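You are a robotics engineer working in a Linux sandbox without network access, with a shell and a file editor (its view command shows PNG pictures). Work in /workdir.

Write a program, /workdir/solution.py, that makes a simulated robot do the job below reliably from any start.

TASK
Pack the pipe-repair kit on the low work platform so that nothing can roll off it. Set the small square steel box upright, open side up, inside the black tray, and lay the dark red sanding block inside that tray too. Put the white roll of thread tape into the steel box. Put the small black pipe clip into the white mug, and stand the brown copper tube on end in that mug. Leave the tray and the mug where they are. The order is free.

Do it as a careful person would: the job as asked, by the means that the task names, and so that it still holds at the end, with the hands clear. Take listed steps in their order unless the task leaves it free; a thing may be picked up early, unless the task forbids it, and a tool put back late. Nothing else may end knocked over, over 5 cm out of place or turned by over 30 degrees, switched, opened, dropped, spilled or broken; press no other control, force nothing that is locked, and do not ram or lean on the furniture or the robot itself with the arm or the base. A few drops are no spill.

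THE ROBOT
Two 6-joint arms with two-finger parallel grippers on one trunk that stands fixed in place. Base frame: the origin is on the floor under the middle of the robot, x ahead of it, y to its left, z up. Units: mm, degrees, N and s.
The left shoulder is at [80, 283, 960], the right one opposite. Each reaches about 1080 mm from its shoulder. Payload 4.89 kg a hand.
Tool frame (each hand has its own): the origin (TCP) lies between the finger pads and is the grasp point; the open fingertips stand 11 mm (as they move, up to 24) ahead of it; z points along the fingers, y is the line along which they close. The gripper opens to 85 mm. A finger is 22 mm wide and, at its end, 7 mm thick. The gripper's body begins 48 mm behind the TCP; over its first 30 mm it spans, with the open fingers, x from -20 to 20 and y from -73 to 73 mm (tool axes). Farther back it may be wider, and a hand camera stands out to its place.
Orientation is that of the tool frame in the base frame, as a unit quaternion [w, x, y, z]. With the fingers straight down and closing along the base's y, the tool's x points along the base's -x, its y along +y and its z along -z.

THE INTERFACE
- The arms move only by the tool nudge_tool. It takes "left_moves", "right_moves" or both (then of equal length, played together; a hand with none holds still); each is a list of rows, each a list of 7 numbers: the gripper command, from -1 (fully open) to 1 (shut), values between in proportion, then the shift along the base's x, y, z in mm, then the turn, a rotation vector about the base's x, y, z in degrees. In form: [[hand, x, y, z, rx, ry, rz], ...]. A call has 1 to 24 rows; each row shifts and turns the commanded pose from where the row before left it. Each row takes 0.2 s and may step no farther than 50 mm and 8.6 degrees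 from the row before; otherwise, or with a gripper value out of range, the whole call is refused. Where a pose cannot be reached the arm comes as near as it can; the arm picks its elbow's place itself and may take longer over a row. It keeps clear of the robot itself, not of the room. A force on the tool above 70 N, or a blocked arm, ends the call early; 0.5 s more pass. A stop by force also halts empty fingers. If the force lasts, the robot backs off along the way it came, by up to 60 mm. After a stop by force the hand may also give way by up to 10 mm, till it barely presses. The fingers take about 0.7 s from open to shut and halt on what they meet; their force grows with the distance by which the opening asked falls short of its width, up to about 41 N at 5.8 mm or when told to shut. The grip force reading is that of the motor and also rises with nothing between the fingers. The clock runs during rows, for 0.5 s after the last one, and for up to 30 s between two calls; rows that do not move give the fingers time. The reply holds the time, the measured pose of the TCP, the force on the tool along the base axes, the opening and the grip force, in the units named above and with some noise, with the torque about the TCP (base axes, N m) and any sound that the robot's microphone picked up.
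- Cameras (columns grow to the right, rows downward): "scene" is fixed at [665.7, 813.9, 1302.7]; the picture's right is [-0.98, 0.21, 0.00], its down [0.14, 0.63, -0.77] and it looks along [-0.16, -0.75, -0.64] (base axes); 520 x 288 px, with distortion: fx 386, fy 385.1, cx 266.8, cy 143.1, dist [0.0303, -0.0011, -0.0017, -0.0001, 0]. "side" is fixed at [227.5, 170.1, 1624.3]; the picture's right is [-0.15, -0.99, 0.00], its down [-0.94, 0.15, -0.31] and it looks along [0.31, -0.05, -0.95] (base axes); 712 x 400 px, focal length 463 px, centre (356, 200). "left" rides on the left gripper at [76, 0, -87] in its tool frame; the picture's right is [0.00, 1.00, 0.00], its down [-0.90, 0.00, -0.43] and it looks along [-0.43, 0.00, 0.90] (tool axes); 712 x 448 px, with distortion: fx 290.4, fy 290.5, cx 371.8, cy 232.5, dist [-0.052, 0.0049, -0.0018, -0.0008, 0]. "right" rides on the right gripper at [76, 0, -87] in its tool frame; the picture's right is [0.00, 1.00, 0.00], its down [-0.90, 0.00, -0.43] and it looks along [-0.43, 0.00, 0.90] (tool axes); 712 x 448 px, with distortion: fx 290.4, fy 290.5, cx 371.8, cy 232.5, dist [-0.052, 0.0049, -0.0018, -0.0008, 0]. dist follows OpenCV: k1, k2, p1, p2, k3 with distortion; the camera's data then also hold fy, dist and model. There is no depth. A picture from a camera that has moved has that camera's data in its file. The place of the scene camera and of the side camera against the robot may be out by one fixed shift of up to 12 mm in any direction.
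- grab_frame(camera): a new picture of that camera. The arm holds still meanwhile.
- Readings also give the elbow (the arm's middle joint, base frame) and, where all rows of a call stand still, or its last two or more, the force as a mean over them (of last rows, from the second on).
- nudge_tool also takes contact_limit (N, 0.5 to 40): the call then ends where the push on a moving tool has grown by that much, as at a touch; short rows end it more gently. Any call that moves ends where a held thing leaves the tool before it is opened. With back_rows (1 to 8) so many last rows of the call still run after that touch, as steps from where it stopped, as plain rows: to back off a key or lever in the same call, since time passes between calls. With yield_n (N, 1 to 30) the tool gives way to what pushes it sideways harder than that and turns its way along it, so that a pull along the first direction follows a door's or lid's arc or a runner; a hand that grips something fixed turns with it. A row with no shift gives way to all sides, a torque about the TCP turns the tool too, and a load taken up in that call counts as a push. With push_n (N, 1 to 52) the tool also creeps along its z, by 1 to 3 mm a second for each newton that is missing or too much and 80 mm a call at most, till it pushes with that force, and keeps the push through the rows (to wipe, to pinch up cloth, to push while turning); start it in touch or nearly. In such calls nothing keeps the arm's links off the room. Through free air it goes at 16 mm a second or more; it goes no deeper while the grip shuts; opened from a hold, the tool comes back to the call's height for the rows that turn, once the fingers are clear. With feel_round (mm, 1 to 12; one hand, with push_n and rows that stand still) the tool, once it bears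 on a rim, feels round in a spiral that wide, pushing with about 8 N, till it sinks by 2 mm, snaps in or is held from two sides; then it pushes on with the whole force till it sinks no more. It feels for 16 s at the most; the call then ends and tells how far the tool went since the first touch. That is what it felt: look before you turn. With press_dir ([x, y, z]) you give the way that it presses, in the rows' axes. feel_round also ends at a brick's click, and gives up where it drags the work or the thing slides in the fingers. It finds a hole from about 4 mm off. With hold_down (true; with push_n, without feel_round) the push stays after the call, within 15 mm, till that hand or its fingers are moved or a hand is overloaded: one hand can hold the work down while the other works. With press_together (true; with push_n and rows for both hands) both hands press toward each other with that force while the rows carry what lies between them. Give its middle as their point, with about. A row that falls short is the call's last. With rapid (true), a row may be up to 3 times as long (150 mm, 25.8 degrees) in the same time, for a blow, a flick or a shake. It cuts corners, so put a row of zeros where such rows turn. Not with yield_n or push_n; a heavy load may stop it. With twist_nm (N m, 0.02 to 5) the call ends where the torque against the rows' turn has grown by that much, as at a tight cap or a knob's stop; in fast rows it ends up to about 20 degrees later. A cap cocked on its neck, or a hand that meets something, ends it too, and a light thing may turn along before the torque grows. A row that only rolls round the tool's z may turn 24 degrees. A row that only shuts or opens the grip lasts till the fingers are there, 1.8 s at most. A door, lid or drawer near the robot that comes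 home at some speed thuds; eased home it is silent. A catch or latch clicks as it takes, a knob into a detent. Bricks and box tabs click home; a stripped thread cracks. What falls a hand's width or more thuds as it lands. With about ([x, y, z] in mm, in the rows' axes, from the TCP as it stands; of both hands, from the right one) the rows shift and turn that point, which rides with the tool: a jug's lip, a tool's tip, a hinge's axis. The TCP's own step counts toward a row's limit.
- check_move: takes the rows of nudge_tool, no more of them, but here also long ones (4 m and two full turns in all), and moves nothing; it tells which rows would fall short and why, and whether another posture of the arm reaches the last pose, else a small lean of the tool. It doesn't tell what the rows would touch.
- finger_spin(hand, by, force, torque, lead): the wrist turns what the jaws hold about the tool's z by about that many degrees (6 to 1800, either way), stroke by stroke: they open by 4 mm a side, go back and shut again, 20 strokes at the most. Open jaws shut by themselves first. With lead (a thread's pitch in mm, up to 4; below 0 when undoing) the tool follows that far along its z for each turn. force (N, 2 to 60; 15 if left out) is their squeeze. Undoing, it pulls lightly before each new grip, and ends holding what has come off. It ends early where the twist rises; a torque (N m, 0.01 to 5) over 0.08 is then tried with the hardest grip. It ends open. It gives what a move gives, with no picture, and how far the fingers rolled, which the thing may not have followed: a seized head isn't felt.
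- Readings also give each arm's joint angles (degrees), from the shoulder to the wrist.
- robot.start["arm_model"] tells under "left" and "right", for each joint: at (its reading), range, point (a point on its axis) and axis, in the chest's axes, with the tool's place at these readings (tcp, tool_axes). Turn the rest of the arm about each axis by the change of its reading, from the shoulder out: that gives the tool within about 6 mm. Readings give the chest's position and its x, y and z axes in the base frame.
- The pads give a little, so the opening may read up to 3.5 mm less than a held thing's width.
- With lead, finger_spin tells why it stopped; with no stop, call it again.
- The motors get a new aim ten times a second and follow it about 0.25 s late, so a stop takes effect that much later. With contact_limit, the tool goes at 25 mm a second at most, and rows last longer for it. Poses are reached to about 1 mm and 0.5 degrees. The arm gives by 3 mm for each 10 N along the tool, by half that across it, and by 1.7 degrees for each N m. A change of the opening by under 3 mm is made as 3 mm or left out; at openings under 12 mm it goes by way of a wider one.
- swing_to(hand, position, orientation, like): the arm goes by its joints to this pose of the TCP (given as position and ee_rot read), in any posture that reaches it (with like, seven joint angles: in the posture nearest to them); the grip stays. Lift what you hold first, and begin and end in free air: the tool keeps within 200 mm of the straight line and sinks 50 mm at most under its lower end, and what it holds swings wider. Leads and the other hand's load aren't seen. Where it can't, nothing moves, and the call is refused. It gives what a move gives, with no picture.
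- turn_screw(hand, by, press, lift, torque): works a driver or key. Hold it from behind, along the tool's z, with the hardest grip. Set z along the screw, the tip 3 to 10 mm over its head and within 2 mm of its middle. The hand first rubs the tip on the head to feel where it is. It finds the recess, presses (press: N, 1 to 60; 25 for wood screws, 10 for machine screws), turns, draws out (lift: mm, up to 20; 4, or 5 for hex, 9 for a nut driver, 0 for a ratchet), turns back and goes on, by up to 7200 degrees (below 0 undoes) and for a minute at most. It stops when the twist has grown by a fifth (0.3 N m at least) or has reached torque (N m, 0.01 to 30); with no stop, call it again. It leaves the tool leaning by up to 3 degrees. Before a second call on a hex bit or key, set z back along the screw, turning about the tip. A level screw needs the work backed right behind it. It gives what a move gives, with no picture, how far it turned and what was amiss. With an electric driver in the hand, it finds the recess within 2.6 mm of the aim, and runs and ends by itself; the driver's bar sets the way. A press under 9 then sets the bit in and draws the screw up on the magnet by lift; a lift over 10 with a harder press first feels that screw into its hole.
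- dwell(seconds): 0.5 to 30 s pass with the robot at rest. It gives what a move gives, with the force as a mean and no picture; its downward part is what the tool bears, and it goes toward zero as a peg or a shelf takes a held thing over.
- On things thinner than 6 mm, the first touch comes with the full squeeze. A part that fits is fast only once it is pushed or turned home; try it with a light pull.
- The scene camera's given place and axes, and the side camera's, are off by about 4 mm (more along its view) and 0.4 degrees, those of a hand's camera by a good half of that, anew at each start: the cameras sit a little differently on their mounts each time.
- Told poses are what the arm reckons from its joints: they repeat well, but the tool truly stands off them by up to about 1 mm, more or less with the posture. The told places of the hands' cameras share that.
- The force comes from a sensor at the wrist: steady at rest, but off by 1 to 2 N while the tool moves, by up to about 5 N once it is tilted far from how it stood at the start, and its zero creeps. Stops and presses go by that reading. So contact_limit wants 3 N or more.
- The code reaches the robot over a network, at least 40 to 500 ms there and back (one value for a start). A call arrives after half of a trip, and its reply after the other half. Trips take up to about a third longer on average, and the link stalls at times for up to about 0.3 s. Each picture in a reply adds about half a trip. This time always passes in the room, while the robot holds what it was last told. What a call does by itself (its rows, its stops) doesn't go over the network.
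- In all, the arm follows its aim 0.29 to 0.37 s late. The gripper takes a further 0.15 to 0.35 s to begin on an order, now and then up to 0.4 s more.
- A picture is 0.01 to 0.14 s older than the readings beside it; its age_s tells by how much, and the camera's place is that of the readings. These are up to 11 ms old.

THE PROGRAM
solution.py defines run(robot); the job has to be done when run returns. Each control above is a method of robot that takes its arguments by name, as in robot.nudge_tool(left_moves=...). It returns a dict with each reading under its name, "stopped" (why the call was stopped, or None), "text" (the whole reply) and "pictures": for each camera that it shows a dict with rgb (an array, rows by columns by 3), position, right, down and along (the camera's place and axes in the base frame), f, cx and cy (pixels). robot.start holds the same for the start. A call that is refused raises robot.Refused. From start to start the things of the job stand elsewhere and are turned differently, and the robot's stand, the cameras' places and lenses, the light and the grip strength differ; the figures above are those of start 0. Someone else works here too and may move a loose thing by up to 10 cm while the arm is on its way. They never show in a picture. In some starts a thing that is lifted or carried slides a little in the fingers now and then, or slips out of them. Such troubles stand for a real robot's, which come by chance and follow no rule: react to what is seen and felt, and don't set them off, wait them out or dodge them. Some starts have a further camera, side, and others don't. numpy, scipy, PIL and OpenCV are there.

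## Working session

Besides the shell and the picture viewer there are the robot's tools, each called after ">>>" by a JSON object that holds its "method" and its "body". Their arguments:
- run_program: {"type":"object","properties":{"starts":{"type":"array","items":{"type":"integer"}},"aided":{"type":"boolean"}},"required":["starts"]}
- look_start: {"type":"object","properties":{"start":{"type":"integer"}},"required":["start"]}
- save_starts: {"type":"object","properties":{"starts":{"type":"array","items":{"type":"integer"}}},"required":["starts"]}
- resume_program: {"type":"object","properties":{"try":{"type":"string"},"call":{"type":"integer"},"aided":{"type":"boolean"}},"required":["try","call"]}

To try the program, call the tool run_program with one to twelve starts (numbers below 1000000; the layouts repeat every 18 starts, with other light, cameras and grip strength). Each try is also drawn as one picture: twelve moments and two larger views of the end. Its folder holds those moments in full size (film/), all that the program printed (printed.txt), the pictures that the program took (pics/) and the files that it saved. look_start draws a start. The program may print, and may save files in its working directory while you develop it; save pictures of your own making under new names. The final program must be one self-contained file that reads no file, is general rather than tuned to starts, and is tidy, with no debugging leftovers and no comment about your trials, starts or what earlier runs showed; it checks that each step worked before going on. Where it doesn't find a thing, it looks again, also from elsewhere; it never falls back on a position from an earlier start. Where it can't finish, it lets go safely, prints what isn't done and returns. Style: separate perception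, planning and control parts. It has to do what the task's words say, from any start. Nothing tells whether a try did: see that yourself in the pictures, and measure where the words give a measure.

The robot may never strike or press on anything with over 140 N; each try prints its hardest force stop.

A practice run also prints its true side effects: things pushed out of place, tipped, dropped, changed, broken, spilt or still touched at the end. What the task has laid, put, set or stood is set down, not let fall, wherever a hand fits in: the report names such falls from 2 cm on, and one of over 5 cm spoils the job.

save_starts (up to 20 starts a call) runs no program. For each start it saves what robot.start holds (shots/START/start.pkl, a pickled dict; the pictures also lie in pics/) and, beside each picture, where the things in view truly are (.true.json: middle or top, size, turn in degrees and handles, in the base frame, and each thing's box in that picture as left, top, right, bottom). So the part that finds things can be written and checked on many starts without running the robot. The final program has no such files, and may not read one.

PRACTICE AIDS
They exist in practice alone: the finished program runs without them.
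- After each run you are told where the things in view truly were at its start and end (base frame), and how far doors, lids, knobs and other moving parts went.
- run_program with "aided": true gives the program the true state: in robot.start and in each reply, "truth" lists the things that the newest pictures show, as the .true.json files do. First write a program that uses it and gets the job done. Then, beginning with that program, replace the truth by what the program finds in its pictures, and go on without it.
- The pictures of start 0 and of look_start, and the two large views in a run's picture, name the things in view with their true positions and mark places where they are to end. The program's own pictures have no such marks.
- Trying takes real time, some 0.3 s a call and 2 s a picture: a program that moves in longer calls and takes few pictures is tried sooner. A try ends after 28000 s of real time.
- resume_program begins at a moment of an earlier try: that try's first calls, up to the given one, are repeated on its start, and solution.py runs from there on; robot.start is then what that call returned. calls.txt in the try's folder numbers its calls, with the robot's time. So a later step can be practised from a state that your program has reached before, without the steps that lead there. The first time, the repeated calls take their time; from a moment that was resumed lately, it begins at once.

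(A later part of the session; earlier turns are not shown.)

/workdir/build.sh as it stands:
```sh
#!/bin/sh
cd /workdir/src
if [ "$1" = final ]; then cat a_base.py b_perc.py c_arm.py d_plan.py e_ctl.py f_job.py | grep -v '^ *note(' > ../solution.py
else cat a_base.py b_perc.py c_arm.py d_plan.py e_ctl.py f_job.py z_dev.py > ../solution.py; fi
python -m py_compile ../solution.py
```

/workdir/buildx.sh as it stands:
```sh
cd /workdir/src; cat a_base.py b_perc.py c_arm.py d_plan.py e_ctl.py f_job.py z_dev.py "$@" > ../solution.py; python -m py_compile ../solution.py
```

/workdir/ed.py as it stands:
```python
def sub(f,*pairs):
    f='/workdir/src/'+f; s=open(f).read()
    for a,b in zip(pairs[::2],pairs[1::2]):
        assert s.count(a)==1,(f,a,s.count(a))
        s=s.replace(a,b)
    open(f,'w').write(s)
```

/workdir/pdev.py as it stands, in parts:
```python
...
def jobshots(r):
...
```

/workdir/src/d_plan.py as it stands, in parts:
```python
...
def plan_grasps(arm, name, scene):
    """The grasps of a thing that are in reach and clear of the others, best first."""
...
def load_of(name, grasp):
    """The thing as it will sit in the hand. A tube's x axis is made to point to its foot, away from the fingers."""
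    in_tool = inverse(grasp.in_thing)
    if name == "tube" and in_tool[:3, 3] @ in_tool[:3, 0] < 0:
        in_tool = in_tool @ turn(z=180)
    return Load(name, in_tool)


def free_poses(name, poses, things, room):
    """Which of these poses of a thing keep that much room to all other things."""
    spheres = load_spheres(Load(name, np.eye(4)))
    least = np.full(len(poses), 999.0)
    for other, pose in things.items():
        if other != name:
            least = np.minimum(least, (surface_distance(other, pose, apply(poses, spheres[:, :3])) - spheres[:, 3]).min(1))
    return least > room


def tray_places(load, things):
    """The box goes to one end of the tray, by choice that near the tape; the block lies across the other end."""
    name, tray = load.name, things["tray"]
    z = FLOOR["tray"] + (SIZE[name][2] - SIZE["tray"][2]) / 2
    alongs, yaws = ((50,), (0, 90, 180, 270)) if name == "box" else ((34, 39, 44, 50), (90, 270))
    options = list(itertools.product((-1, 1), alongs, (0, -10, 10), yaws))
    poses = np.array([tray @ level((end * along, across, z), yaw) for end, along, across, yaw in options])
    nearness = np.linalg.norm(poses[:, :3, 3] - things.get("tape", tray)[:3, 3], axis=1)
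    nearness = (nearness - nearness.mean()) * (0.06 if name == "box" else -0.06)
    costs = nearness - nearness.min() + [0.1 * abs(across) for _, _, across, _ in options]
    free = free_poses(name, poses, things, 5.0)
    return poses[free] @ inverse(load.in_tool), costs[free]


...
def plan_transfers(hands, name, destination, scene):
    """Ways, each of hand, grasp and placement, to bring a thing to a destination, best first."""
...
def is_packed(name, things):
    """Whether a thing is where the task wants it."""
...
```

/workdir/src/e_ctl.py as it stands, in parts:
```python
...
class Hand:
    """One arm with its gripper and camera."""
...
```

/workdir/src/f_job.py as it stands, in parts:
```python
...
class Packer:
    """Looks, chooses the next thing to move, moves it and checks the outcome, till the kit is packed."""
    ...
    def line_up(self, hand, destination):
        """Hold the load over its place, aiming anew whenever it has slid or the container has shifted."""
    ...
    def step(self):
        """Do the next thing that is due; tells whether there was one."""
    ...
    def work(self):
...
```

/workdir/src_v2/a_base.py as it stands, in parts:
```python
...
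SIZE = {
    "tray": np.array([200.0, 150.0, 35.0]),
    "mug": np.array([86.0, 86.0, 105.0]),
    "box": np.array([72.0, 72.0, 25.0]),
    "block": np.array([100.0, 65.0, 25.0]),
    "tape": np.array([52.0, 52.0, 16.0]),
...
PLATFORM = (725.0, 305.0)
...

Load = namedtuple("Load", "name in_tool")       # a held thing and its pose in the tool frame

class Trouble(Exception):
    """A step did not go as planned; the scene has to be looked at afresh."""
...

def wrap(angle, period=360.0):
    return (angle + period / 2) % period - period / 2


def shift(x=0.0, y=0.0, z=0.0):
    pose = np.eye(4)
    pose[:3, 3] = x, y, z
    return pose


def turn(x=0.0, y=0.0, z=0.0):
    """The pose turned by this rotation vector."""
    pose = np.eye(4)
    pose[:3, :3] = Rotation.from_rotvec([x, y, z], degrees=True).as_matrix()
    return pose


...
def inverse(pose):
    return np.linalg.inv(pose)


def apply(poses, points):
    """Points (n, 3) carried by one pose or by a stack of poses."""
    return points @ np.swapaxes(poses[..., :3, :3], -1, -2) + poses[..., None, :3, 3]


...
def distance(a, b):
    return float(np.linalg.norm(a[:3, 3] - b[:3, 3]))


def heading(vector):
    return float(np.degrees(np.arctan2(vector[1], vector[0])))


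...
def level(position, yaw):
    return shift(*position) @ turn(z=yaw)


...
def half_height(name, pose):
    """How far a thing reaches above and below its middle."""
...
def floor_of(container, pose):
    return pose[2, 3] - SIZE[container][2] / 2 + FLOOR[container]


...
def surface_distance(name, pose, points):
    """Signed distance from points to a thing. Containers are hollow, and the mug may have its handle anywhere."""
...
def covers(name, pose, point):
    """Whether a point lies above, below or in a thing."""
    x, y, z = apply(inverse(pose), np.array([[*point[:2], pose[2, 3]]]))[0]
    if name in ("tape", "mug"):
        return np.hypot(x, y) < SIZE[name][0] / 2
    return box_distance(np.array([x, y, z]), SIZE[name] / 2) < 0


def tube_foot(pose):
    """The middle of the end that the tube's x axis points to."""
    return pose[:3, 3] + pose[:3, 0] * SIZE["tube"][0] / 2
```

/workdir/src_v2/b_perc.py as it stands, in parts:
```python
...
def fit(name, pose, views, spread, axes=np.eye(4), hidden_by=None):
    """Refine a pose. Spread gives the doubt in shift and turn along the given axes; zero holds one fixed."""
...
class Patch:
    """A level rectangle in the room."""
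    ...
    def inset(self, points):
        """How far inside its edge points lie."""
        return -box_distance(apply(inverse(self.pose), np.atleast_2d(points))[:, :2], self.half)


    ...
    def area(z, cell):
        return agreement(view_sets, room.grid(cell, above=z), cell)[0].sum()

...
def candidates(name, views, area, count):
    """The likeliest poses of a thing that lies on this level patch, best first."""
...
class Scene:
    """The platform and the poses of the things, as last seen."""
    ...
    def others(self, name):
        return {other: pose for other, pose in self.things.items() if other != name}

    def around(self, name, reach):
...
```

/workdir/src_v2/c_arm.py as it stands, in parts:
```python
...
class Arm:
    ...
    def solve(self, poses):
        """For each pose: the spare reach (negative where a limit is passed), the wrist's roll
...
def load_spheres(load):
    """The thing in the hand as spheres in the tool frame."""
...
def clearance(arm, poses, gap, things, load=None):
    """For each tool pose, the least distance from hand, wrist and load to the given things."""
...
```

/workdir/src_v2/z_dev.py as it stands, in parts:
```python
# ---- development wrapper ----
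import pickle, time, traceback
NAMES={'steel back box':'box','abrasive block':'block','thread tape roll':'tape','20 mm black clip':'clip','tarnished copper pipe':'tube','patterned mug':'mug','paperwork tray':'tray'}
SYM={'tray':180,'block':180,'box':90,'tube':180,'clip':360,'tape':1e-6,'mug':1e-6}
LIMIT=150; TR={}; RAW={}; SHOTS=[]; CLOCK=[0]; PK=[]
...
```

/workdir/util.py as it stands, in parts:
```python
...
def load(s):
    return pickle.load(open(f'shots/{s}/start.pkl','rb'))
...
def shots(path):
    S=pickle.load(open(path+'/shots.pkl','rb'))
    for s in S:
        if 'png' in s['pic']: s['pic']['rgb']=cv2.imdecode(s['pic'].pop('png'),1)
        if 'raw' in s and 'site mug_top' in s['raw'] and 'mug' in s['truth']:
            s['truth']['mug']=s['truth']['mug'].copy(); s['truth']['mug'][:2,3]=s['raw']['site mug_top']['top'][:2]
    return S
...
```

```bash
cd /workdir && cat > t31.py <<'E'
from pdev import *
import glob
P={}
for r in sorted(glob.glob('runs/01[678]*')+glob.glob('runs/02[46]*')):
    S=pickle.load(open(r+'/shots.pkl','rb')); p=next((s['platform'] for s in S if s['platform'] is not None),None)
    k=int(r.split('start')[1])%18; P[k]=p
for k in sorted(P): print(k,P[k][:3,3],round(heading(P[k][:3,0])))
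pickle.dump(P,open('platforms.pkl','wb'))
E
python t31.py
cat > mock.py <<'E'
import sys,pickle,time,builtins,types
for f in ('a_base','b_perc','c_arm','d_plan','e_ctl','f_job'): exec(open(f'src/{f}.py').read())
np.set_printoptions(precision=0,suppress=True,linewidth=200)
LAY=pickle.load(open('layouts.pkl','rb')); PL=pickle.load(open('platforms.pkl','rb'))
LOG=[]
def note(*a):
    if a[0]=='plan': LOG.append(f'{a[1]}>{a[2][:4]}:{a[3][0][0]}{a[3][1]}')
def print(*a): LOG.append('['+' '.join(map(str,a))+']')
LOOSE=['tube','block','box','tape','clip']
def gapof(a,pa,b,pb):
    sp=load_spheres(Load(a,np.eye(4))); return (surface_distance(b,pb,apply(pa,sp[:,:3]))-sp[:,3]).min()
def fits(n,p,W,plat,g):
    ends=apply(p,np.array([[-.5,0,0],[.5,0,0],[0,.5,0],[0,-.5,0]])*SIZE[n])
    return plat.inset(ends).min()>3 and all(gapof(n,p,o,q)>g and (o in('tray','mug') or gapof(o,q,n,p)>g) and not covers(o,q,p[:3,3]) for o,q in W.items() if o!=n)
def layout(rng):
    while True:
        k=rng.choice(sorted(PL)); W0,_,st=LAY[k]; pp=PL[k].copy(); pp[2,3]=569; plat=Patch(pp,*PLATFORM)
        W={'mug':shift(*rng.normal(0,15,2))@W0['mug']}; W['tray']=level(W0['tray'][:3,3]+np.r_[rng.normal(0,15,2),0],rng.uniform(0,360))
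        if surface_distance('tray',W['tray'],W['mug'][:3,3][None]-[0,0,35])[0]<55: continue
        for n in LOOSE:
            for _ in range(200):
                src=LAY[rng.integers(18)][0][n if rng.random()<.6 else rng.choice(LOOSE)]
                p=level((*src[:2,3]+rng.normal(0,25,2),569+SIZE[n][2]/2),rng.uniform(0,360))
                if fits(n,p,W,plat,5): W[n]=p; break
            else: break
        else: return W,plat,st
class Robot:
    class Refused(Exception): pass
    def __init__(s,W,plat,st,rng):
        s.W,s.plat,s.rng=W,plat,rng; s.start=dict(st); s.r=dict(st); s.held={}; s.moved=0; s.calls=0
        s.victim=rng.choice(LOOSE) if rng.random()<.5 else None
    def pose(s,side):
        w,x,y,z=s.r[side+'_ee_rot']; p=shift(*s.r[side+'_position']); p[:3,:3]=Rotation.from_quat([x,y,z,w]).as_matrix(); return p
    def check_move(s,**k): return {'text':'ok'}
    def nudge_tool(s,contact_limit=None,**k):
        s.calls+=1; (key,rows),=k.items(); side=key[:-6]; p=s.pose(side); stopped=None
        for g,*d in rows:
            assert np.linalg.norm(d[:3])<=50 and np.linalg.norm(d[3:])<=8.6
            q=p.copy(); q[:3,3]+=d[:3]; q[:3,:3]=turn(*d[3:])[:3,:3]@p[:3,:3]; p=q
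            if side in s.held:
                n,t,w=s.held[side]; s.W[n]=p@t
                if contact_limit and s.W[n][2,3]-half_height(n,s.W[n])<s.ground(n,s.W[n]): stopped='as much as was asked'; break
            v=s.victim
            if v and v in s.W and not s.held and distance(p,s.W[v])<260:
                s.victim=None
                for _ in range(200):
                    a=s.rng.uniform(0,6.3); c=shift(*s.rng.uniform(30,100)*np.array([np.cos(a),np.sin(a)]))@s.W[v]@turn(z=s.rng.uniform(-30,30))
                    if fits(v,c,s.W,s.plat,2): s.W[v]=c; LOG.append('moved '+v); break
        want=(1-g)/2*85
        if side in s.held and g<1:
            n,t,w=s.held.pop(side); q=s.W[n]
            if not(n=='tube' and abs(q[2,0])>.5): s.W[n]=level((*q[:2,3],s.ground(n,q)+SIZE[n][2]/2),heading(q[:3,0]))
        elif g==1 and side not in s.held:
            for n in LOOSE:
                t=inverse(p)@s.W[n]
                if abs(t[1,3])<7 and surface_distance(n,s.W[n],p[:3,3][None])[0]<40: s.held[side]=(n,t,SIZE[n][int(abs(t[1,1])>.7)])
        x,y,z,w=Rotation.from_matrix(p[:3,:3]).as_quat()
        s.r=dict(s.r); s.r.update({side+'_position':p[:3,3],side+'_ee_rot':[w,x,y,z],side+'_finger_gap':s.held[side][2] if side in s.held else want,'stopped':stopped}); return s.r
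    def ground(s,n,p):
        pt=tube_foot(p) if n=='tube' and p[2,0]<-.5 else p[:3,3]
        return max([floor_of(o,s.W[o]) for o in('tray','mug','box') if o!=n and covers(o,s.W[o],pt) and (o!='box' or n=='tape')]+[569])
R=[None]
class V:
    eye=np.zeros(3); tool=np.eye(4)
    def __init__(s,load): s.load=load; s.eye=np.zeros(3)
    def balance(s,*a): return 1
Hand.look=lambda h:V(h.load)
calibrate_mount=lambda v:np.zeros(3); find_platform=lambda v:R[0].plat; measure_load=lambda v:v.load
def inmug(n): return covers('mug',R[0].W['mug'],R[0].W[n][:3,3])
def find(s,n,views,area):
    W=R[0].W
    if (n in('clip','tube') and inmug(n)) or area.inset(W[n][:3,3])[0]<0: return False
    s.things[n]=W[n].copy()
    if n=='mug' and s.clip_in_mug is not None: s.things['clip']=W['clip']
    return True
def fm(n):
    def f(s,views):
        if inmug(n):
            s.things[n]=R[0].W[n].copy()
            if n=='clip': s.clip_in_mug=1
        return inmug(n)
    return f
Scene.find=find; Scene.find_clip_in_mug=fm('clip'); Scene.find_tube_in_mug=fm('tube')
Scene.track=lambda s,n,v,z=0: distance(s.things[n],R[0].W[n])<9
def one(seed):
    rng=np.random.default_rng(seed); W,plat,st=layout(rng); R[0]=Robot(W,plat,st,rng); LOG.clear(); t=time.time(); W0={k:v.copy() for k,v in W.items()}
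    pk=Packer(R[0]); pk.work(); return pk,W0,time.time()-t
if __name__=='__main__':
    for seed in range(*map(int,sys.argv[1:])):
        pk,W0,t=one(seed); ok=all(is_packed(n,R[0].W) for n in LOOSE)
        builtins.print(seed,'OK' if ok else 'FAIL',f'{t:.0f}s',' '.join(LOG)[:700],flush=True)
E
export OMP_NUM_THREADS=1; timeout 500 python mock.py 0 8 2 > m0.txt & timeout 500 python mock.py 1 8 2 > m1.txt; wait; cat m0.txt m1.txt
```

```text
0 [615.  95. 572.] 118
1 [650.  55. 571.] 120
2 [650.  60. 570.] 118
3 [645.  50. 571.] 120
4 [650. -15. 570.] 118
5 [650.  50. 572.] 118
6 [615.  20. 572.] 120
7 [645.  60. 571.] 120
8 [615.  20. 572.] 120
9 [685.  95. 571.] 120
10 [650.  55. 572.] 120
11 [680.  95. 572.] 120
12 [645.  60. 571.] 120
13 [645.  55. 571.] 120
14 [655. -20. 571.] 118
15 [615.  20. 571.] 120
16 [615. 100. 569.] 118
17 [650.  60. 571.] 118
0 OK 15s box>tray:l3 tape>box:l4 clip>mug:r28 block>tray:r9 tube>mug:l13 [The kit is packed.]
2 OK 16s box>tray:r3 moved box tape>box:r5 block>tray:r9 clip>mug:r31 tube>mug:r11 [The kit is packed.]
4 FAIL 17s block>tray:r6 moved tube box>tray:l5 tape>box:r4 clip>mug:l30 tube>mug:r28 [Trouble: the tube is not seen in the mug.] tube>mug:r4 [Trouble: the tube is not where it seemed to be.] tube>mug:r4 [Trouble: the tube is not where it seemed to be.] tube>mug:r4 [Trouble: the tube is not where it seemed to be.] tube>mug:r4 [Trouble: the tube is not where it seemed to be.] tube>mug:r4 [Trouble: the tube is not where it seemed to be.] [Not done: the tube is not seen in the mug.]
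6 OK 13s box>tray:l4 tape>box:r4 block>tray:l7 clip>mug:l29 tube>mug:r16 [The kit is packed.]
1 OK 13s box>tray:l5 moved tube tape>box:r3 clip>mug:l28 block>tray:l9 tube>mug:r13 [The kit is packed.]
3 FAIL 15s box>tray:l3 tape>box:l2 clip>mug:r31 block>tray:r10 tube>mug:r21 [Trouble: the tube is not seen in the mug.] tube>mug:r4 [Trouble: the tube is not where it seemed to be.] tube>mug:r4 [Trouble: the tube is not where it seemed to be.] tube>mug:r4 [Trouble: the tube is not where it seemed to be.] tube>mug:r4 [Trouble: the tube is not where it seemed to be.] tube>mug:r4 [Trouble: the tube is not where it seemed to be.] [Not done: the tube is not seen in the mug.]
5 OK 10s clip>mug:r30 box>tray:r5 tape>box:l4 block>tray:l9 tube>mug:r13 [The kit is packed.]
7 OK 11s block>tray:l7 moved box clip>mug:r29 box>tray:r4 tape>box:l2 tube>mug:l14 [The kit is packed.]
```

```bash
cd /workdir && python - <<'E'
s=open('mock.py').read()
s=s.replace("n,t,w=s.held[side]; s.W[n]=p@t\n","n,t,w=s.held[side]; s.W[n]=p@t\n                if n=='tube' and s.W[n][2,0]>.5: s.W[n]=s.W[n]@turn(z=180)\n")
open('mock.py','w').write(s)
E
export OMP_NUM_THREADS=1; nohup python mock.py 0 400 2 > m0.txt 2>&1 &
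nohup python mock.py 1 400 2 > m1.txt 2>&1 &
sleep 570; cat m0.txt m1.txt | grep -c OK;  cat m0.txt m1.txt | grep "FAIL\|Trouble\|plat" | cut -c1-600
```

```text
107
31 OK 13s box>tray:r5 moved clip tape>box:r3 block>tray:l7 clip>mug:r29 [Trouble: the right hand cannot take the clip where it is now.] tube>plat:r12 clip>mug:r29 tube>mug:r11 [The kit is packed.]
43 OK 12s block>tray:r5 moved tube box>tray:r5 tape>box:r3 clip>mug:l28 tube>mug:r13 [Trouble: the right hand cannot take the tube where it is now.] tube>mug:l13 [The kit is packed.]
83 OK 9s block>tray:l4 moved tube box>tray:r4 tape>box:r3 clip>mug:r32 tube>mug:l21 [Trouble: the left hand cannot take the tube where it is now.] tube>mug:r16 [The kit is packed.]
```

```bash
cd /workdir && ./build.sh final && (python -m pyflakes solution.py 2>&1 | head; awk 'length>130{print FILENAME": "FNR": "length}' solution.py; wc -l solution.py; python - <<'E'
import re,ast
s=open('solution.py').read(); t=ast.parse(s)
names=set()
for n in ast.walk(t):
    if isinstance(n,(ast.FunctionDef,ast.ClassDef)): names.add(n.name)
    if isinstance(n,ast.Name) and isinstance(n.ctx,ast.Store): names.add(n.id)
    if isinstance(n,ast.Attribute) and isinstance(n.ctx,ast.Store): names.add(n.attr)
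    if isinstance(n,ast.arg): names.add(n.arg)
print([n for n in names if len(re.findall(r'\b'+n+r'\b',s))<2])
E
); sleep 520; cat m0.txt m1.txt | grep -c OK;  cat m0.txt m1.txt | grep "FAIL" | cut -c1-600
```

```text
python3.13: No module named pyflakes
solution.py: 879: 131
1693 solution.py
['wrap', '__call__']
212
```

```bash
cd /workdir; pgrep -fa mock.py; cat m0.txt m1.txt | grep -c OK;  cat m0.txt m1.txt | grep -v " OK " | cut -c1-600; sed -n 879p solution.py; wc -l solution.py src/[a-f]_*.py
```

```text
398
250 FAIL 89s block>tray:r8 clip>mug:r44 tube>mug:l20 box>plat:r7 tape>plat:r9 box>plat:r6 tape>plat:l7 block>tray:r6 box>plat:r6 tape>plat:l7 block>tray:r6 box>plat:r6 tape>plat:l7 block>tray:r6 box>plat:r6 tape>plat:l7 block>tray:r6 box>plat:r6 tape>box:l1 [Not done: the box is not seen in the tray.]
321 FAIL 135s block>tray:r8 clip>mug:r30 tube>mug:r15 box>plat:r4 tape>plat:r7 box>plat:r2 tape>plat:l6 block>tray:r6 box>plat:r2 tape>plat:l6 block>tray:r6 box>plat:r2 tape>plat:l6 block>tray:r6 box>plat:r2 tape>plat:l6 block>tray:r6 box>plat:r2 tape>box:r2 [Not done: the box is not seen in the tray.]
    profile = [(inner, tip), ((inner + outer) / 2, tip), (outer, tip), (inner, tip - 10), (outer, tip - 10), (outer + 1, tip - 20),
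  1693 solution.py
   206 src/a_base.py
   587 src/b_perc.py
   164 src/c_arm.py
   260 src/d_plan.py
   111 src/e_ctl.py
   373 src/f_job.py
  3394 total
```

```bash
cd /workdir && cat > t32.py <<'E'
import sys
__name__='x'; exec(open('mock.py').read().split("if __name__")[0])
for seed in (250,321):
    rng=np.random.default_rng(seed); W,plat,st=layout(rng); R[0]=Robot(W,plat,st,rng); R[0].victim=None; pk=Packer(R[0]); pk.step(); 
    builtins.print({k:(v[:2,3],round(heading(v[:3,0]))) for k,v in W.items()})
    builtins.print('box plans before',[(p.hand.side,round(p.cost),(inverse(W['tray'])@p.placement.tool)[:2,3]) for p in plan_transfers(pk.hands,'box','tray',pk.scene)][:5])
    pk.step(); builtins.print(LOG,'block at',(inverse(W['tray'])@W['block'])[:2,3],'mug at',(inverse(W['tray'])@W['mug'])[:2,3]); LOG.clear()
    for h in pk.hands:
        gs=plan_grasps(h.arm,'box',pk.scene); builtins.print(h.side,len(gs))
        for g in gs[:2]:
            ld=load_of('box',g); th=pk.scene.others('box'); tools,c=tray_places(ld,th)
            builtins.print(len(tools),h.arm.solve(tools).spare if len(tools) else '',clearance(h.arm,tools,80,th) if len(tools) else '')
E
python t32.py
```

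```text
{'mug': (array([516., 264.]), 0), 'tray': (array([605., 127.]), -62), 'tube': (array([ 784., -168.]), 30), 'block': (array([742., -24.]), -161), 'box': (array([ 610., -105.]), -95), 'tape': (array([ 816., -215.]), 64), 'clip': (array([ 655., -168.]), -19)}
box plans before [('left', 4, array([50., -0.])), ('right', 4, array([50., -0.])), ('right', 5, array([50., -0.])), ('left', 5, array([50., -0.])), ('right', 5, array([50., -0.]))]
['block>tray:r8'] block at [34. -0.] mug at [-163.  -16.]
left 168
0  
0  
right 168
0  
0  
{'mug': (array([463., 242.]), 0), 'tray': (array([616., 172.]), -36), 'tube': (array([727., -86.]), -79), 'block': (array([524., -12.]), -144), 'box': (array([ 662., -126.]), -1), 'tape': (array([790., -98.]), -47), 'clip': (array([ 825., -184.]), 155)}
box plans before [('right', 5, array([50., -0.])), ('left', 5, array([50., -0.])), ('right', 8, array([53., -0.])), ('left', 9, array([53., -0.])), ('right', 9, array([47.,  0.]))]
['block>tray:r8'] block at [34. -0.] mug at [-165.  -32.]
left 148
0  
0  
right 156
0  
0  
```

```bash
cd /workdir && python - <<'E'
from ed import sub
sub('d_plan.py','''    free = free_poses(name, poses, things, 5.0)
''','''    free = free_poses(name, poses, without(things, "mug"), 5.0)     # its handle cannot reach into the tray
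''')
sub('a_base.py','''def wrap(angle, period=360.0):
    return (angle + period / 2) % period - period / 2


''','','''Load = namedtuple("Load"''','''def without(things, name):
    return {other: pose for other, pose in things.items() if other != name}


Load = namedtuple("Load"''')
sub('b_perc.py','''        return {other: pose for other, pose in self.things.items() if other != name}
''','''        return without(self.things, name)
''')
sub('d_plan.py','''    for other, pose in things.items():
        if other != name:
            least = np.minimum(least, (surface_distance(other, pose, apply(poses, spheres[:, :3])) - spheres[:, 3]).min(1))
''','''    for other, pose in without(things, name).items():
        least = np.minimum(least, (surface_distance(other, pose, apply(poses, spheres[:, :3])) - spheres[:, 3]).min(1))
''')
sub('c_arm.py','''    profile = [(inner, tip), ((inner + outer) / 2, tip), (outer, tip), (inner, tip - 10), (outer, tip - 10), (outer + 1, tip - 20),
               (inner + 18, tip - 32), (inner + 27, tip - 43), (inner + 32, tip - 52)]
''','''    profile = [(inner, tip), ((inner + outer) / 2, tip), (outer, tip), (inner, tip - 10), (outer, tip - 10),
               (outer + 1, tip - 20), (inner + 18, tip - 32), (inner + 27, tip - 43), (inner + 32, tip - 52)]
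''')
w='def wrap(angle, period=360.0): return (angle + period / 2) % period - period / 2\n'
s=open('src/z_dev.py').read(); open('src/z_dev.py','w').write(s.replace('import pickle, time, traceback\n','import pickle, time, traceback\n'+w))
s=open('pdev.py').read(); open('pdev.py','w').write(s+w)
s=open('mock.py').read()
s=s.replace("W['mug'][:3,3][None]-[0,0,35])[0]<55: continue","W['mug'][:3,3][None]-[0,0,35])[0]<55: continue\n        if HARD and surface_distance('tray',W['tray'],W['mug'][:3,3][None]-[0,0,35])[0]>72: continue").replace("LOG=[]\n","LOG=[]; HARD=int(__import__('os').environ.get('HARD',0))\n")
open('mock.py','w').write(s)
E
python - <<'E'
import os; os.chdir('/workdir')
exec(open('pdev.py').read())
L=pickle.load(open('layouts.pkl','rb')); print([round(float(surface_distance('tray',W['tray'],W['mug'][:3,3][None]-[0,0,35])[0])) for W,_,_ in L])
E
export OMP_NUM_THREADS=1; python mock.py 250 322 71
HARD=1 timeout 500 python mock.py 1000 1100 2 > m0.txt 2>&1 & HARD=1 timeout 500 python mock.py 1001 1100 2 > m1.txt 2>&1; wait;  cat m0.txt m1.txt | grep -c OK;  cat m0.txt m1.txt | grep "FAIL\|Trouble\|plat" | cut -c1-400
```

```text
[88, 131, 82, 87, 66, 107, 106, 113, 78, 123, 80, 135, 137, 117, 193, 98, 89, 134]
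250 OK 14s block>tray:r8 box>tray:r13 clip>mug:r29 tape>box:r6 tube>mug:l17 [The kit is packed.]
321 OK 14s block>tray:r8 box>tray:r13 tape>box:r5 clip>mug:r30 tube>mug:r11 [The kit is packed.]
83
```

```bash
cd /workdir && cat > src/x_back.py <<'E'

FORCED=set(); _lower=Packer.lower; LIMIT=220
def lower(self,hand,destination):
    if hand.load.name not in FORCED:
        FORCED.add(hand.load.name); self.line_up(hand,destination); raise Trouble('forced')
    return _lower(self,hand,destination)
Packer.lower=lower
E
./buildx.sh x_back.py
```

```text
(no output)
```

>>> {"method": "run_program", "body": {"starts": [3,13], "aided": true}}

```text
start 3: the program ran to its end; ended at 726 s after 428 calls; force stops 0; side effects: none; picture: runs/027_start3/film.png
truly, at the start (base frame, mm): steel back box middle [776.0, 68.0, 581.0], turned -122.0 degrees; tray top [651.0, 201.0, 573.0], turned 112.0 degrees; abrasive block middle [813.0, -78.0, 581.0], turned 41.0 degrees; thread tape roll middle [694.0, -142.0, 577.0], turned -45.0 degrees; steel back box top [776.0, 68.0, 572.0], turned -122.0 degrees; 20 mm black clip middle [922.0, -134.0, 575.0], turned 62.0 degrees; site mug top [468.0, 307.0, 575.0], turned -113.0 degrees; tarnished copper pipe middle [800.0, -184.0, 582.0], turned -45.0 degrees; paperwork tray middle [651.0, 201.0, 586.0], turned 112.0 degrees; patterned mug middle [461.0, 290.0, 622.0], turned -113.0 degrees
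truly, at the end (base frame, mm): steel back box middle [666.0, 152.0, 587.0], turned -158.0 degrees; tray top [648.0, 198.0, 574.0], turned 112.0 degrees; abrasive block middle [632.0, 239.0, 587.0], turned 22.0 degrees; thread tape roll middle [666.0, 153.0, 586.0], turned -18.0 degrees; steel back box top [666.0, 152.0, 577.0], turned -158.0 degrees; 20 mm black clip middle [476.0, 311.0, 584.0], turned 118.0 degrees; tarnished copper pipe middle [454.0, 300.0, 698.0], turned -150.0 degrees

#5 box tray l 3: #12 Trouble: forced. 
#18 block tray r 7: #25 Trouble: forced. 
#31 clip mug r 31: #38 Trouble: forced. 
#44 box tray l 3: h 1; 
#58 tape box r 4: #66 Trouble: forced. 
#72 tape box r 4: 
#82 block tray r 9: slid [0.33, 0.51, 0.5, 0.38] 9; h -2; 
#91 clip mug r 30: cim 0.39 [6. 3.] ; 
#100 tube mug r 13: cim 0.64 [7.5 1.5] ; #107 Trouble: forced. 
#113 tube mug r 13: cim 0.72 [7.5 1.5] ; h 14; sank to 3; #127 The kit is packed.

start 13: the program ran to its end; ended at 820 s after 478 calls; force stops 0; side effects: none; picture: runs/027_start13/film.png
truly, at the start (base frame, mm): steel back box middle [651.0, -25.0, 581.0], turned 134.0 degrees; tray top [607.0, 143.0, 573.0], turned -45.0 degrees; abrasive block middle [794.0, 52.0, 581.0], turned 118.0 degrees; thread tape roll middle [694.0, -142.0, 577.0], turned -45.0 degrees; steel back box top [651.0, -25.0, 572.0], turned 134.0 degrees; 20 mm black clip middle [906.0, -98.0, 575.0], turned 115.0 degrees; site mug top [585.0, 384.0, 575.0], turned -110.0 degrees; tarnished copper pipe middle [856.0, -167.0, 582.0], turned 147.0 degrees; patterned mug middle [579.0, 366.0, 621.0], turned -110.0 degrees; paperwork tray middle [607.0, 143.0, 586.0], turned -45.0 degrees
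truly, at the end (base frame, mm): steel back box middle [641.0, 106.0, 589.0], turned 134.0 degrees; tray top [606.0, 140.0, 577.0], turned -45.0 degrees; abrasive block middle [575.0, 172.0, 589.0], turned 44.0 degrees; thread tape roll middle [636.0, 104.0, 589.0], turned -38.0 degrees; steel back box top [640.0, 106.0, 579.0], turned 134.0 degrees; 20 mm black clip middle [592.0, 390.0, 582.0], turned -126.0 degrees; site mug top [585.0, 380.0, 576.0], turned -108.0 degrees; tarnished copper pipe middle [596.0, 395.0, 708.0], turned 33.0 degrees; patterned mug middle [580.0, 363.0, 623.0], turned -108.0 degrees

#5 clip mug r 30: #12 Trouble: forced. 
#18 box tray l 2: #25 Trouble: forced. 
#31 block tray l 7: #38 Trouble: forced. 
#44 clip mug r 30: cim 0.23 [-4.5 10.5] on edge; cim 0.64 [3.  7.5] ; 
#55 box tray l 2: h 0; 
#64 tape box l 3: #72 Trouble: forced. 
#78 tape box l 3: 
#88 block tray l 9: h 1; 
#97 tube mug r 16: cim 0.18 [1.5 7.5] on edge; #104 Trouble: forced. 
#110 tube mug r 16: cim 0.19 [-12.  12.] on edge; h 14; sank to 14; h 14; sank to 14; slid [0.67, 0.69, 0.7, 0.67] 6; h 14; sank to 14; slid [0.68, 0.68, 0.7, 0.67] 6; h 14; sank to 14; h 14; #128 The kit is packed.
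```

```bash
cd /workdir && grep -v "measure_load" runs/027_start13/log.txt | tail -48 | cut -c1-230 | sed 's/the force on the tool changed by as much as was asked.*/touch/'; python - <<'E'
exec(open('/workdir/pdev.py').read())
S,P,V=jobshots('runs/027_start13')
for s in S[110:124]:
    m=s['truth']['mug'][:3,3]; print(s['i'],s['tag'][:30],'mug',m,'est',s['things']['mug'][:3,3]-m,'clip',(s['truth']['clip'][:3,3]-m)[:2],round(heading(s['truth']['clip'][:3,0])),'est',(s['things']['clip'][:3,3]-s['things']['mug'][:3,3])[:2],round(heading(s['things']['clip'][:3,0])),'tube',s['truth']['tube'][:3,3]-m, '' if not s['load'] else (s['tool']@s['load'].in_tool)[:3,3]-m)
E
```

```text
  [669s #117] sank to 14.27 from 14.27
  [673s #118] load tube [0.66, 0.67, 0.67, 0.64] slid 5.15
  [673s #118] fit track mug 1v s1.05 f0.66 seen0.37 at [588.3 384.7 624.3] moved [-0.2 -1.5  0. ] tilt 0 err [1.5 2.9 1.3] yaw 0 truetilt 1
  [684s #118] STOP stopped in row 24 (right hand): touch
  [684s #118] short tube 14.11
  [689s #118] STOP stopped in row 8 (right hand): touch
  [690s #118] dragged [4. 2. 0.] [-0.6 -0.8  0. ] 8.0
  [697s #118] STOP stopped in row 8 (right hand): touch
  [697s #118] sank to 14.01 from 14.11
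  [701s #119] load tube [0.67, 0.69, 0.7, 0.67] slid 6.26
  [701s #119] fit track mug 1v s1.05 f0.63 seen0.38 at [588.1 384.6 624.3] moved [-0.4 -1.6  0. ] tilt 0 err [1.4 2.9 1.3] yaw 0 truetilt 1
  [712s #119] STOP stopped in row 24 (right hand): touch
  [712s #119] short tube 13.89
  [716s #119] STOP stopped in row 7 (right hand): touch
  [718s #119] dragged [4. 2. 0.] [-0.6 -0.8  0. ] 8.0
  [725s #119] STOP stopped in row 8 (right hand): touch
  [725s #119] sank to 13.99 from 13.89
  [729s #120] load tube [0.68, 0.68, 0.7, 0.67] slid 6.31
  [729s #120] fit track mug 1v s1.06 f0.61 seen0.38 at [588.1 384.6 624.3] moved [-0.4 -1.6  0. ] tilt 0 err [1.3 2.9 1.3] yaw 0 truetilt 1
  [740s #120] STOP stopped in row 23 (right hand): touch
  [740s #120] short tube 14.2
  [745s #120] STOP stopped in row 8 (right hand): touch
  [747s #120] dragged [4. 2. 0.] [-0.6 -0.8  0. ] 8.0
  [754s #120] STOP stopped in row 8 (right hand): touch
  [754s #120] sank to 14.5 from 14.2
  [758s #121] load tube [0.69, 0.7, 0.7, 0.65] slid 5.12
  [758s #121] fit track mug 1v s1.01 f0.62 seen0.38 at [587.3 381.  624.3] moved [-1.2 -5.2  0. ] tilt 0 err [1.9 1.2 1.3] yaw 0 truetilt 1
  [769s #121] STOP stopped in row 24 (right hand): touch
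  [769s #121] short tube 14.08
  [773s #121] STOP stopped in row 8 (right hand): touch
  [780s #122] fit find_tube_in_mug tube 1v s0.44 f0.66 seen0.71 at [598.2 394.4 707.9] moved [ 1.9  6.2 -2. ] tilt 88 err [ 2.2 -0.6 -0.1] yaw 40 truetilt 90
  [780s #122] fit find_tube_in_mug tube 1v s0.46 f0.70 seen0.72 at [596.7 398.  708.1] moved [ 1.2  7.8 -1.7] tilt 89 err [0.7 3.  0.1] yaw -6 truetilt 90
  [780s #122] fit find_tube_in_mug tube 1v s0.48 f0.93 seen0.76 at [587.9 419.3 708. ] moved [-0.7  3.5 11.1] tilt 83 err [-8.1 24.3  0. ] yaw 69 truetilt 90
  [780s #122] packed tube True
  [809s #128] fit find mug 6v s0.81 f0.43 seen1.00 at [586.7 384.6 623.3] moved [ 1.4 -0.5  0.8] tilt 0 err [1.2 4.8 0.3] yaw 0 truetilt 1
  [809s #128] look mug 0.87
  [809s #128] fit find tray 6v s0.81 f0.94 seen1.00 at [604.4 140.1 589.5] moved [ 1.2 -0.1  2. ] tilt 0 err [-1.6  0.1 -0.5] yaw -0 truetilt 1
  [809s #128] look tray 1.04
  [809s #128] fit find block 6v s0.65 f0.98 seen1.00 at [573.7 172.1 589.4] moved [0.2 0.6 0.9] tilt 0 err [-1.3  0.1  0.4] yaw 0 truetilt 1
  [809s #128] look block 1.66
  [809s #128] fit find box 6v s0.75 f0.60 seen1.00 at [639.2 106.  589.9] moved [-0.   0.5  1.4] tilt 0 err [-1.8  0.   0.9] yaw -0 truetilt 1
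  [809s #128] look box 0.96
  [809s #128] fit find tape 6v s0.86 f0.94 seen1.00 at [634.9 104.  587.6] moved [-1.2  0.8 -0.8] tilt 0 err [-1.1 -0.  -1.4] yaw 0 truetilt 1
  [809s #128] look tape 1.07
  [809s #128] fit find_tube_in_mug tube 6v s0.49 f0.51 seen0.92 at [595.9 394.6 708.1] moved [ 3.5  4.4 -0.8] tilt 88 err [-0.1 -0.4  0.1] yaw 7 truetilt 90
  [809s #128] fit find_tube_in_mug tube 6v s0.43 f0.51 seen0.92 at [596.  395.  707.5] moved [ 1.8 -2.6 10.7] tilt 88 err [ 0.  -0.  -0.5] yaw 7 truetilt 90
  [809s #128] fit find_tube_in_mug tube 6v s0.44 f0.51 seen0.92 at [596.  394.9 707.6] moved [-1.3 -0.3 10.8] tilt 88 err [-0.  -0.1 -0.4] yaw 7 truetilt 90
The kit is packed.
110 overlook<survey<step mug [586. 384. 623.] est [2.98 2.66 0.76] clip [6. 9.] -124 est [3.  7.5] -128 tube [ 262. -555.  -38.] 
111 look<look_at<inspect<transfer< mug [586. 384. 623.] est [ 1.86  3.59 -0.48] clip [6. 9.] -124 est [3.  7.5] -128 tube [ 262. -555.  -38.] 
112 look<look_at<inspect<transfer< mug [586. 384. 623.] est [ 1.86  3.59 -0.48] clip [6. 9.] -124 est [3.  7.5] -128 tube [ 262. -555.  -38.] 
113 look<look_at<inspect<approach< mug [586. 384. 623.] est [2.53 2.19 1.33] clip [6. 9.] -124 est [3.  7.5] -128 tube [ 262. -555.  -38.] 
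114 look<look_at<inspect<approach< mug [586. 384. 623.] est [2.53 2.19 1.33] clip [6. 9.] -124 est [3.  7.5] -128 tube [ 262. -555.  -38.] 
115 look<approach<transfer<step mug [586. 384. 623.] est [2.53 2.19 1.33] clip [6. 9.] -124 est [3.  7.5] -128 tube [ 262. -555.  -38.] 
116 look<look_at_load<pick<transfe mug [586. 384. 623.] est [2.53 2.19 1.33] clip [6. 9.] -124 est [3.  7.5] -128 tube [ 263. -555.   11.] [ 260.   -552.91   10.34]
117 look<look_at_load<line_up<lowe mug [586. 384. 623.] est [2.53 2.19 1.33] clip [6. 9.] -124 est [3.  7.5] -128 tube [  3.   1. 196.] [  3.18   2.31 200.6 ]
118 look<look_at_load<line_up<lowe mug [586. 382. 623.] est [2.53 4.19 1.33] clip [7. 9.] -125 est [3.  7.5] -128 tube [  2.   3. 198.] [  1.54   4.08 202.28]
119 look<look_at_load<line_up<lowe mug [586. 382. 623.] est [2.53 4.19 1.33] clip [7. 9.] -125 est [3.  7.5] -128 tube [  3.   3. 198.] [  2.49   4.   202.55]
120 look<look_at_load<line_up<lowe mug [586. 382. 623.] est [2.53 4.19 1.33] clip [7. 9.] -126 est [3.  7.5] -128 tube [  2.   3. 199.] [  1.71   4.   203.17]
121 look<look_at_load<line_up<lowe mug [585. 380. 623.] est [3.53 6.19 1.33] clip [ 7. 10.] -126 est [3.  7.5] -128 tube [  3.   5. 198.] [  2.7    6.56 201.68]
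122 look<confirm<transfer<step mug [585. 380. 623.] est [3.53 6.19 1.33] clip [ 7. 10.] -126 est [3.  7.5] -128 tube [11. 15. 85.] 
123 overlook<survey<step mug [585. 380. 623.] est [3.53 6.19 1.33] clip [ 7. 10.] -126 est [3.  7.5] -128 tube [11. 15. 85.] 
```

```bash
cd /workdir && grep " clip" runs/027_start13/log.txt | cut -c1-170 | head -24; python - <<'E'
exec(open('/workdir/pdev.py').read())
import glob
for r in sorted(glob.glob('runs/02[467]*')):
    S=pickle.load(open(r+'/shots.pkl','rb'))
    for i,s in enumerate(S):
        if s['load'] and s['load'][0]=='clip' and 'line_up' in s['tag']:
            c=s['tool']@s['load'][1]; z=s['tool'][:3,2]; print(r[5:],i,'gap',s['gap'],'close along','xy'[int(abs(s['load'][1][1,1])>.7)],'clip yaw',round(heading(c[:3,0])),'lean to',round(heading(z)),end='')
            nx=[q for q in S[i+1:] if 'clip' in q['things'] and not q['load'] and q['things']['clip'][1,3]>180]
            if nx: c=nx[0]['things']['clip']; d=(c-nx[0]['things']['mug'])[:3,3]; print(' -> seen at',d[:2].round(),round(heading(d)),'yaw',round(heading(c[:3,0])))
            else: print()
E
```

```text
  [22s #5] fit find clip 6v s0.26 f0.57 seen1.00 at [904.3 -98.3 573.7] moved [ 0.7  0.9 -2.3] tilt 0 err [-1.7 -0.3 -1.3] yaw 2 truetilt 0
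  [22s #5] look clip 1.27
  [22s #5] plan clip mug ('right', 30)
  [48s #9] fit find clip 2v s0.19 f0.72 seen1.00 at [905.8 -98.3 575.3] moved [-0.9  0.5 -0.7] tilt 0 err [-0.2 -0.3  0.3] yaw -89 truetilt 0
  [48s #9] look clip 1.59
  [52s #10] fit track clip 1v s0.24 f0.93 seen1.00 at [904.3 -97.8 575.3] moved [-1.6  0.5  0. ] tilt 0 err [-1.7  0.2  0.3] yaw -88 truetilt 0
  [64s #11] fit measure_load clip 1v s0.08 f0.44 seen0.63 at [904.8 -99.2 627.2] moved [ 0.7 -1.5  2.4] tilt 0 err [-0.2 -0.2  2.2] yaw -90 truetilt 1
  [64s #11] load clip [0.08] slid 2.94
  [69s #12] fit measure_load clip 1v s0.12 f0.66 seen0.61 at [580.1 374.3 706.5] moved [0.2 0.3 1.6] tilt 0 err [-0.9 -1.7  1.5] yaw -90 truetilt 1
  [69s #12] load clip [0.12] slid 1.71
  [110s #18] fit find clip 6v s0.26 f0.53 seen1.00 at [903.6 -99.5 574.2] moved [ 1.3  0.4 -1.8] tilt 0 err [-2.4 -0.5 -0.8] yaw 2 truetilt 0
  [110s #18] look clip 1.22
  [182s #31] fit find clip 6v s0.27 f0.55 seen1.00 at [ 900.  -102.6  574.1] moved [ 0.8  0.9 -1.9] tilt 0 err [-2.  -0.6 -0.9] yaw 2 truetilt 1
  [182s #31] look clip 1.25
  [256s #44] fit find clip 6v s0.27 f0.55 seen1.00 at [ 899.4 -102.9  574.1] moved [ 0.3  0.6 -1.9] tilt 0 err [-1.6  0.1 -0.9] yaw 2 truetilt 1
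  [256s #44] look clip 1.25
  [256s #44] plan clip mug ('right', 30)
  [277s #48] fit find clip 2v s0.18 f0.66 seen1.00 at [ 902.2 -106.1  574.1] moved [ 0.3 -1.2 -1.9] tilt 0 err [ 1.2 -3.1 -0.9] yaw -82 truetilt 1
  [277s #48] look clip 1.44
  [282s #49] fit track clip 1v s0.18 f0.90 seen1.00 at [ 901.1 -103.7  574.1] moved [-1.1  2.4  0. ] tilt 0 err [ 0.1 -0.7 -0.9] yaw -90 truetilt 1
  [294s #50] fit measure_load clip 1v s0.08 f0.44 seen0.61 at [ 902.4 -105.3  626.8] moved [ 0.6 -1.4  2. ] tilt 0 err [ 1.4 -2.3  0.8] yaw -90 truetilt 1
  [294s #50] load clip [0.08] slid 2.53
  [299s #51] fit measure_load clip 1v s0.12 f0.70 seen0.60 at [580.8 377.2 706.9] moved [0.7 0.9 0.4] tilt 0 err [ 0.8  1.2 -1.1] yaw -90 truetilt 1
  [299s #51] load clip [0.12] slid 1.22
024_start109 45 gap 27.9 close along x clip yaw 50 lean to -40 -> seen at [ 4. -8.] -59 yaw 56
024_start110 21 gap 28.1 close along y clip yaw 40 lean to 40 -> seen at [8. 3.] 22 yaw 128
024_start111 40 gap 28.1 close along x clip yaw 110 lean to 19 -> seen at [6. 2.] 14 yaw 112
024_start112 31 gap 28.1 close along x clip yaw -110 lean to 159 -> seen at [6. 2.] 14 yaw 168
024_start113 40 gap 27.9 close along x clip yaw -150 lean to 120 -> seen at [2. 9.] 81 yaw -152
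026_start114 45 gap 28.1 close along x clip yaw -130 lean to 140 -> seen at [-9.  6.] 146 yaw -128
026_start115 32 gap 28.0 close along x clip yaw -130 lean to 139 -> seen at [0. 8.] 90 yaw -112
026_start117 31 gap 28.5 close along x clip yaw 90 lean to 1 -> seen at [4. 0.] 0 yaw 112
026_start119 40 gap 25.9 close along y clip yaw 20 lean to 21 -> seen at [ 3. -2.] -27 yaw 16
026_start130 31 gap 28.1 close along x clip yaw -110 lean to 161 -> seen at [2. 6.] 76 yaw -168
026_start142 33 gap 28.0 close along x clip yaw 170 lean to 81 -> seen at [3. 3.] 45 yaw 168
027_start13 12 gap 26.0 close along x clip yaw 150 lean to 60 -> seen at [3. 8.] 68 yaw -128
027_start13 51 gap 26.0 close along x clip yaw 150 lean to 60 -> seen at [3. 8.] 68 yaw -128
027_start3 38 gap 27.9 close along x clip yaw 110 lean to 20 -> seen at [6. 3.] 27 yaw 112
027_start3 98 gap 27.9 close along x clip yaw 110 lean to 21 -> seen at [6. 3.] 27 yaw 112
```

```bash
cd /workdir && cat > t33.py <<'E'
from pdev import *
import glob
def note(*a): pass
LAY=pickle.load(open('layouts.pkl','rb'))
runs=sorted(glob.glob('runs/01[678]*')+glob.glob('runs/02[467]*'))[int(sys.argv[1])::2]
for r in runs:
    S,P,V=jobshots(r); k=int(r.split('start')[1])%18
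    for i,s in enumerate(S):
        if s['load'] and s['load'].name=='clip' and 'pick' in s['tag']:
            t=S[i-2]['truth'].get('clip',LAY[k][0]['clip']); vs=[V(i-3),V(i-2)]
            area=Patch(level((*S[i-1]['things']['clip'][:2,3],P.z),0),80,80)
            pose,look=candidates('clip',vs,area,1)[0]
            ms=[fit('clip',pose@turn(z=q),vs,(3,3,3,0,0,10)) for q in (0,90,180,270)]
            e=[round(wrap(heading(m.pose[:3,0])-heading(t[:3,0]))) for m in ms]; b=int(np.argmax([m.score for m in ms]))
            print(r[5:],i,'off',round(distance(pose,t)),'first',e[0],'best',e[b],[round(m.score,2) for m in ms],[round(m.fill,2) for m in ms],flush=True)
E
export OMP_NUM_THREADS=1; python t33.py 0 > m0.txt & python t33.py 1 > m1.txt; wait; sort m0.txt m1.txt
```

```text
016_start2 40 off 4 first -1 best -1 [0.41, 0.23, 0.23, 0.19] [0.88, 0.74, 0.79, 0.77]
016_start3 39 off 5 first 1 best 1 [0.26, 0.15, 0.1, 0.12] [0.8, 0.69, 0.52, 0.66]
016_start4 30 off 2 first 0 best 0 [0.31, 0.07, 0.18, 0.07] [0.93, 0.73, 0.73, 0.71]
017_start11 39 off 3 first 1 best 1 [0.32, 0.21, 0.17, 0.18] [0.69, 0.51, 0.52, 0.52]
017_start6 39 off 3 first -1 best -1 [0.26, 0.12, 0.11, 0.14] [0.92, 0.71, 0.78, 0.78]
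017_start7 39 off 3 first 0 best 0 [0.29, 0.15, 0.12, 0.14] [0.97, 0.84, 0.87, 0.83]
017_start9 40 off 3 first 1 best 1 [0.27, 0.17, 0.13, 0.15] [0.87, 0.72, 0.76, 0.69]
018_start108 44 off 3 first 0 best 0 [0.36, 0.16, 0.21, 0.2] [0.93, 0.67, 0.61, 0.64]
018_start116 44 off 4 first 0 best 0 [0.32, 0.2, 0.17, 0.19] [0.86, 0.82, 0.79, 0.8]
018_start118 39 off 3 first 1 best 1 [0.35, 0.17, 0.18, 0.19] [0.94, 0.86, 0.84, 0.83]
018_start120 39 off 2 first -2 best -2 [0.32, 0.18, 0.17, 0.18] [0.77, 0.6, 0.57, 0.53]
018_start121 39 off 2 first -93 best 0 [0.24, 0.4, 0.24, 0.27] [0.82, 0.95, 0.8, 0.85]
018_start122 30 off 3 first -1 best -1 [0.31, 0.2, 0.18, 0.16] [0.92, 0.77, 0.7, 0.78]
018_start123 39 off 8 first 1 best 1 [0.34, 0.15, 0.18, 0.15] [0.95, 0.7, 0.7, 0.61]
018_start125 39 off 2 first -1 best -1 [0.27, 0.2, 0.16, 0.19] [0.96, 0.85, 0.77, 0.81]
024_start109 44 off 6 first 0 best 0 [0.33, 0.14, 0.12, 0.13] [0.95, 0.69, 0.71, 0.66]
024_start110 20 off 3 first -91 best 0 [0.18, 0.3, 0.2, 0.18] [0.74, 0.77, 0.73, 0.72]
024_start111 39 off 5 first 0 best 0 [0.33, 0.18, 0.18, 0.17] [0.83, 0.7, 0.76, 0.73]
024_start112 30 off 3 first -2 best -2 [0.28, 0.09, 0.16, 0.14] [0.96, 0.78, 0.73, 0.77]
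024_start113 39 off 6 first 1 best 1 [0.41, 0.18, 0.22, 0.21] [0.84, 0.73, 0.76, 0.69]
026_start114 44 off 10 first -1 best -1 [0.24, 0.09, 0.11, 0.11] [0.92, 0.74, 0.84, 0.76]
026_start115 31 off 2 first 0 best 0 [0.31, 0.14, 0.14, 0.12] [0.96, 0.81, 0.85, 0.82]
026_start117 30 off 3 first 0 best 0 [0.38, 0.21, 0.21, 0.21] [0.88, 0.69, 0.73, 0.7]
026_start119 39 off 4 first 1 best 1 [0.34, 0.23, 0.19, 0.19] [0.81, 0.62, 0.62, 0.59]
026_start130 30 off 3 first -1 best -1 [0.29, 0.1, 0.14, 0.15] [0.96, 0.79, 0.68, 0.81]
026_start142 32 off 2 first 0 best 0 [0.31, 0.18, 0.18, 0.18] [0.94, 0.84, 0.83, 0.86]
027_start13 11 off 2 first -89 best 0 [0.19, 0.26, 0.21, 0.22] [0.72, 0.72, 0.7, 0.73]
027_start13 50 off 2 first -82 best 0 [0.17, 0.25, 0.18, 0.23] [0.66, 0.7, 0.65, 0.67]
027_start3 37 off 3 first 0 best 0 [0.35, 0.2, 0.18, 0.18] [0.93, 0.83, 0.86, 0.81]
027_start3 97 off 4 first 0 best 0 [0.34, 0.19, 0.18, 0.18] [0.92, 0.82, 0.85, 0.87]
```

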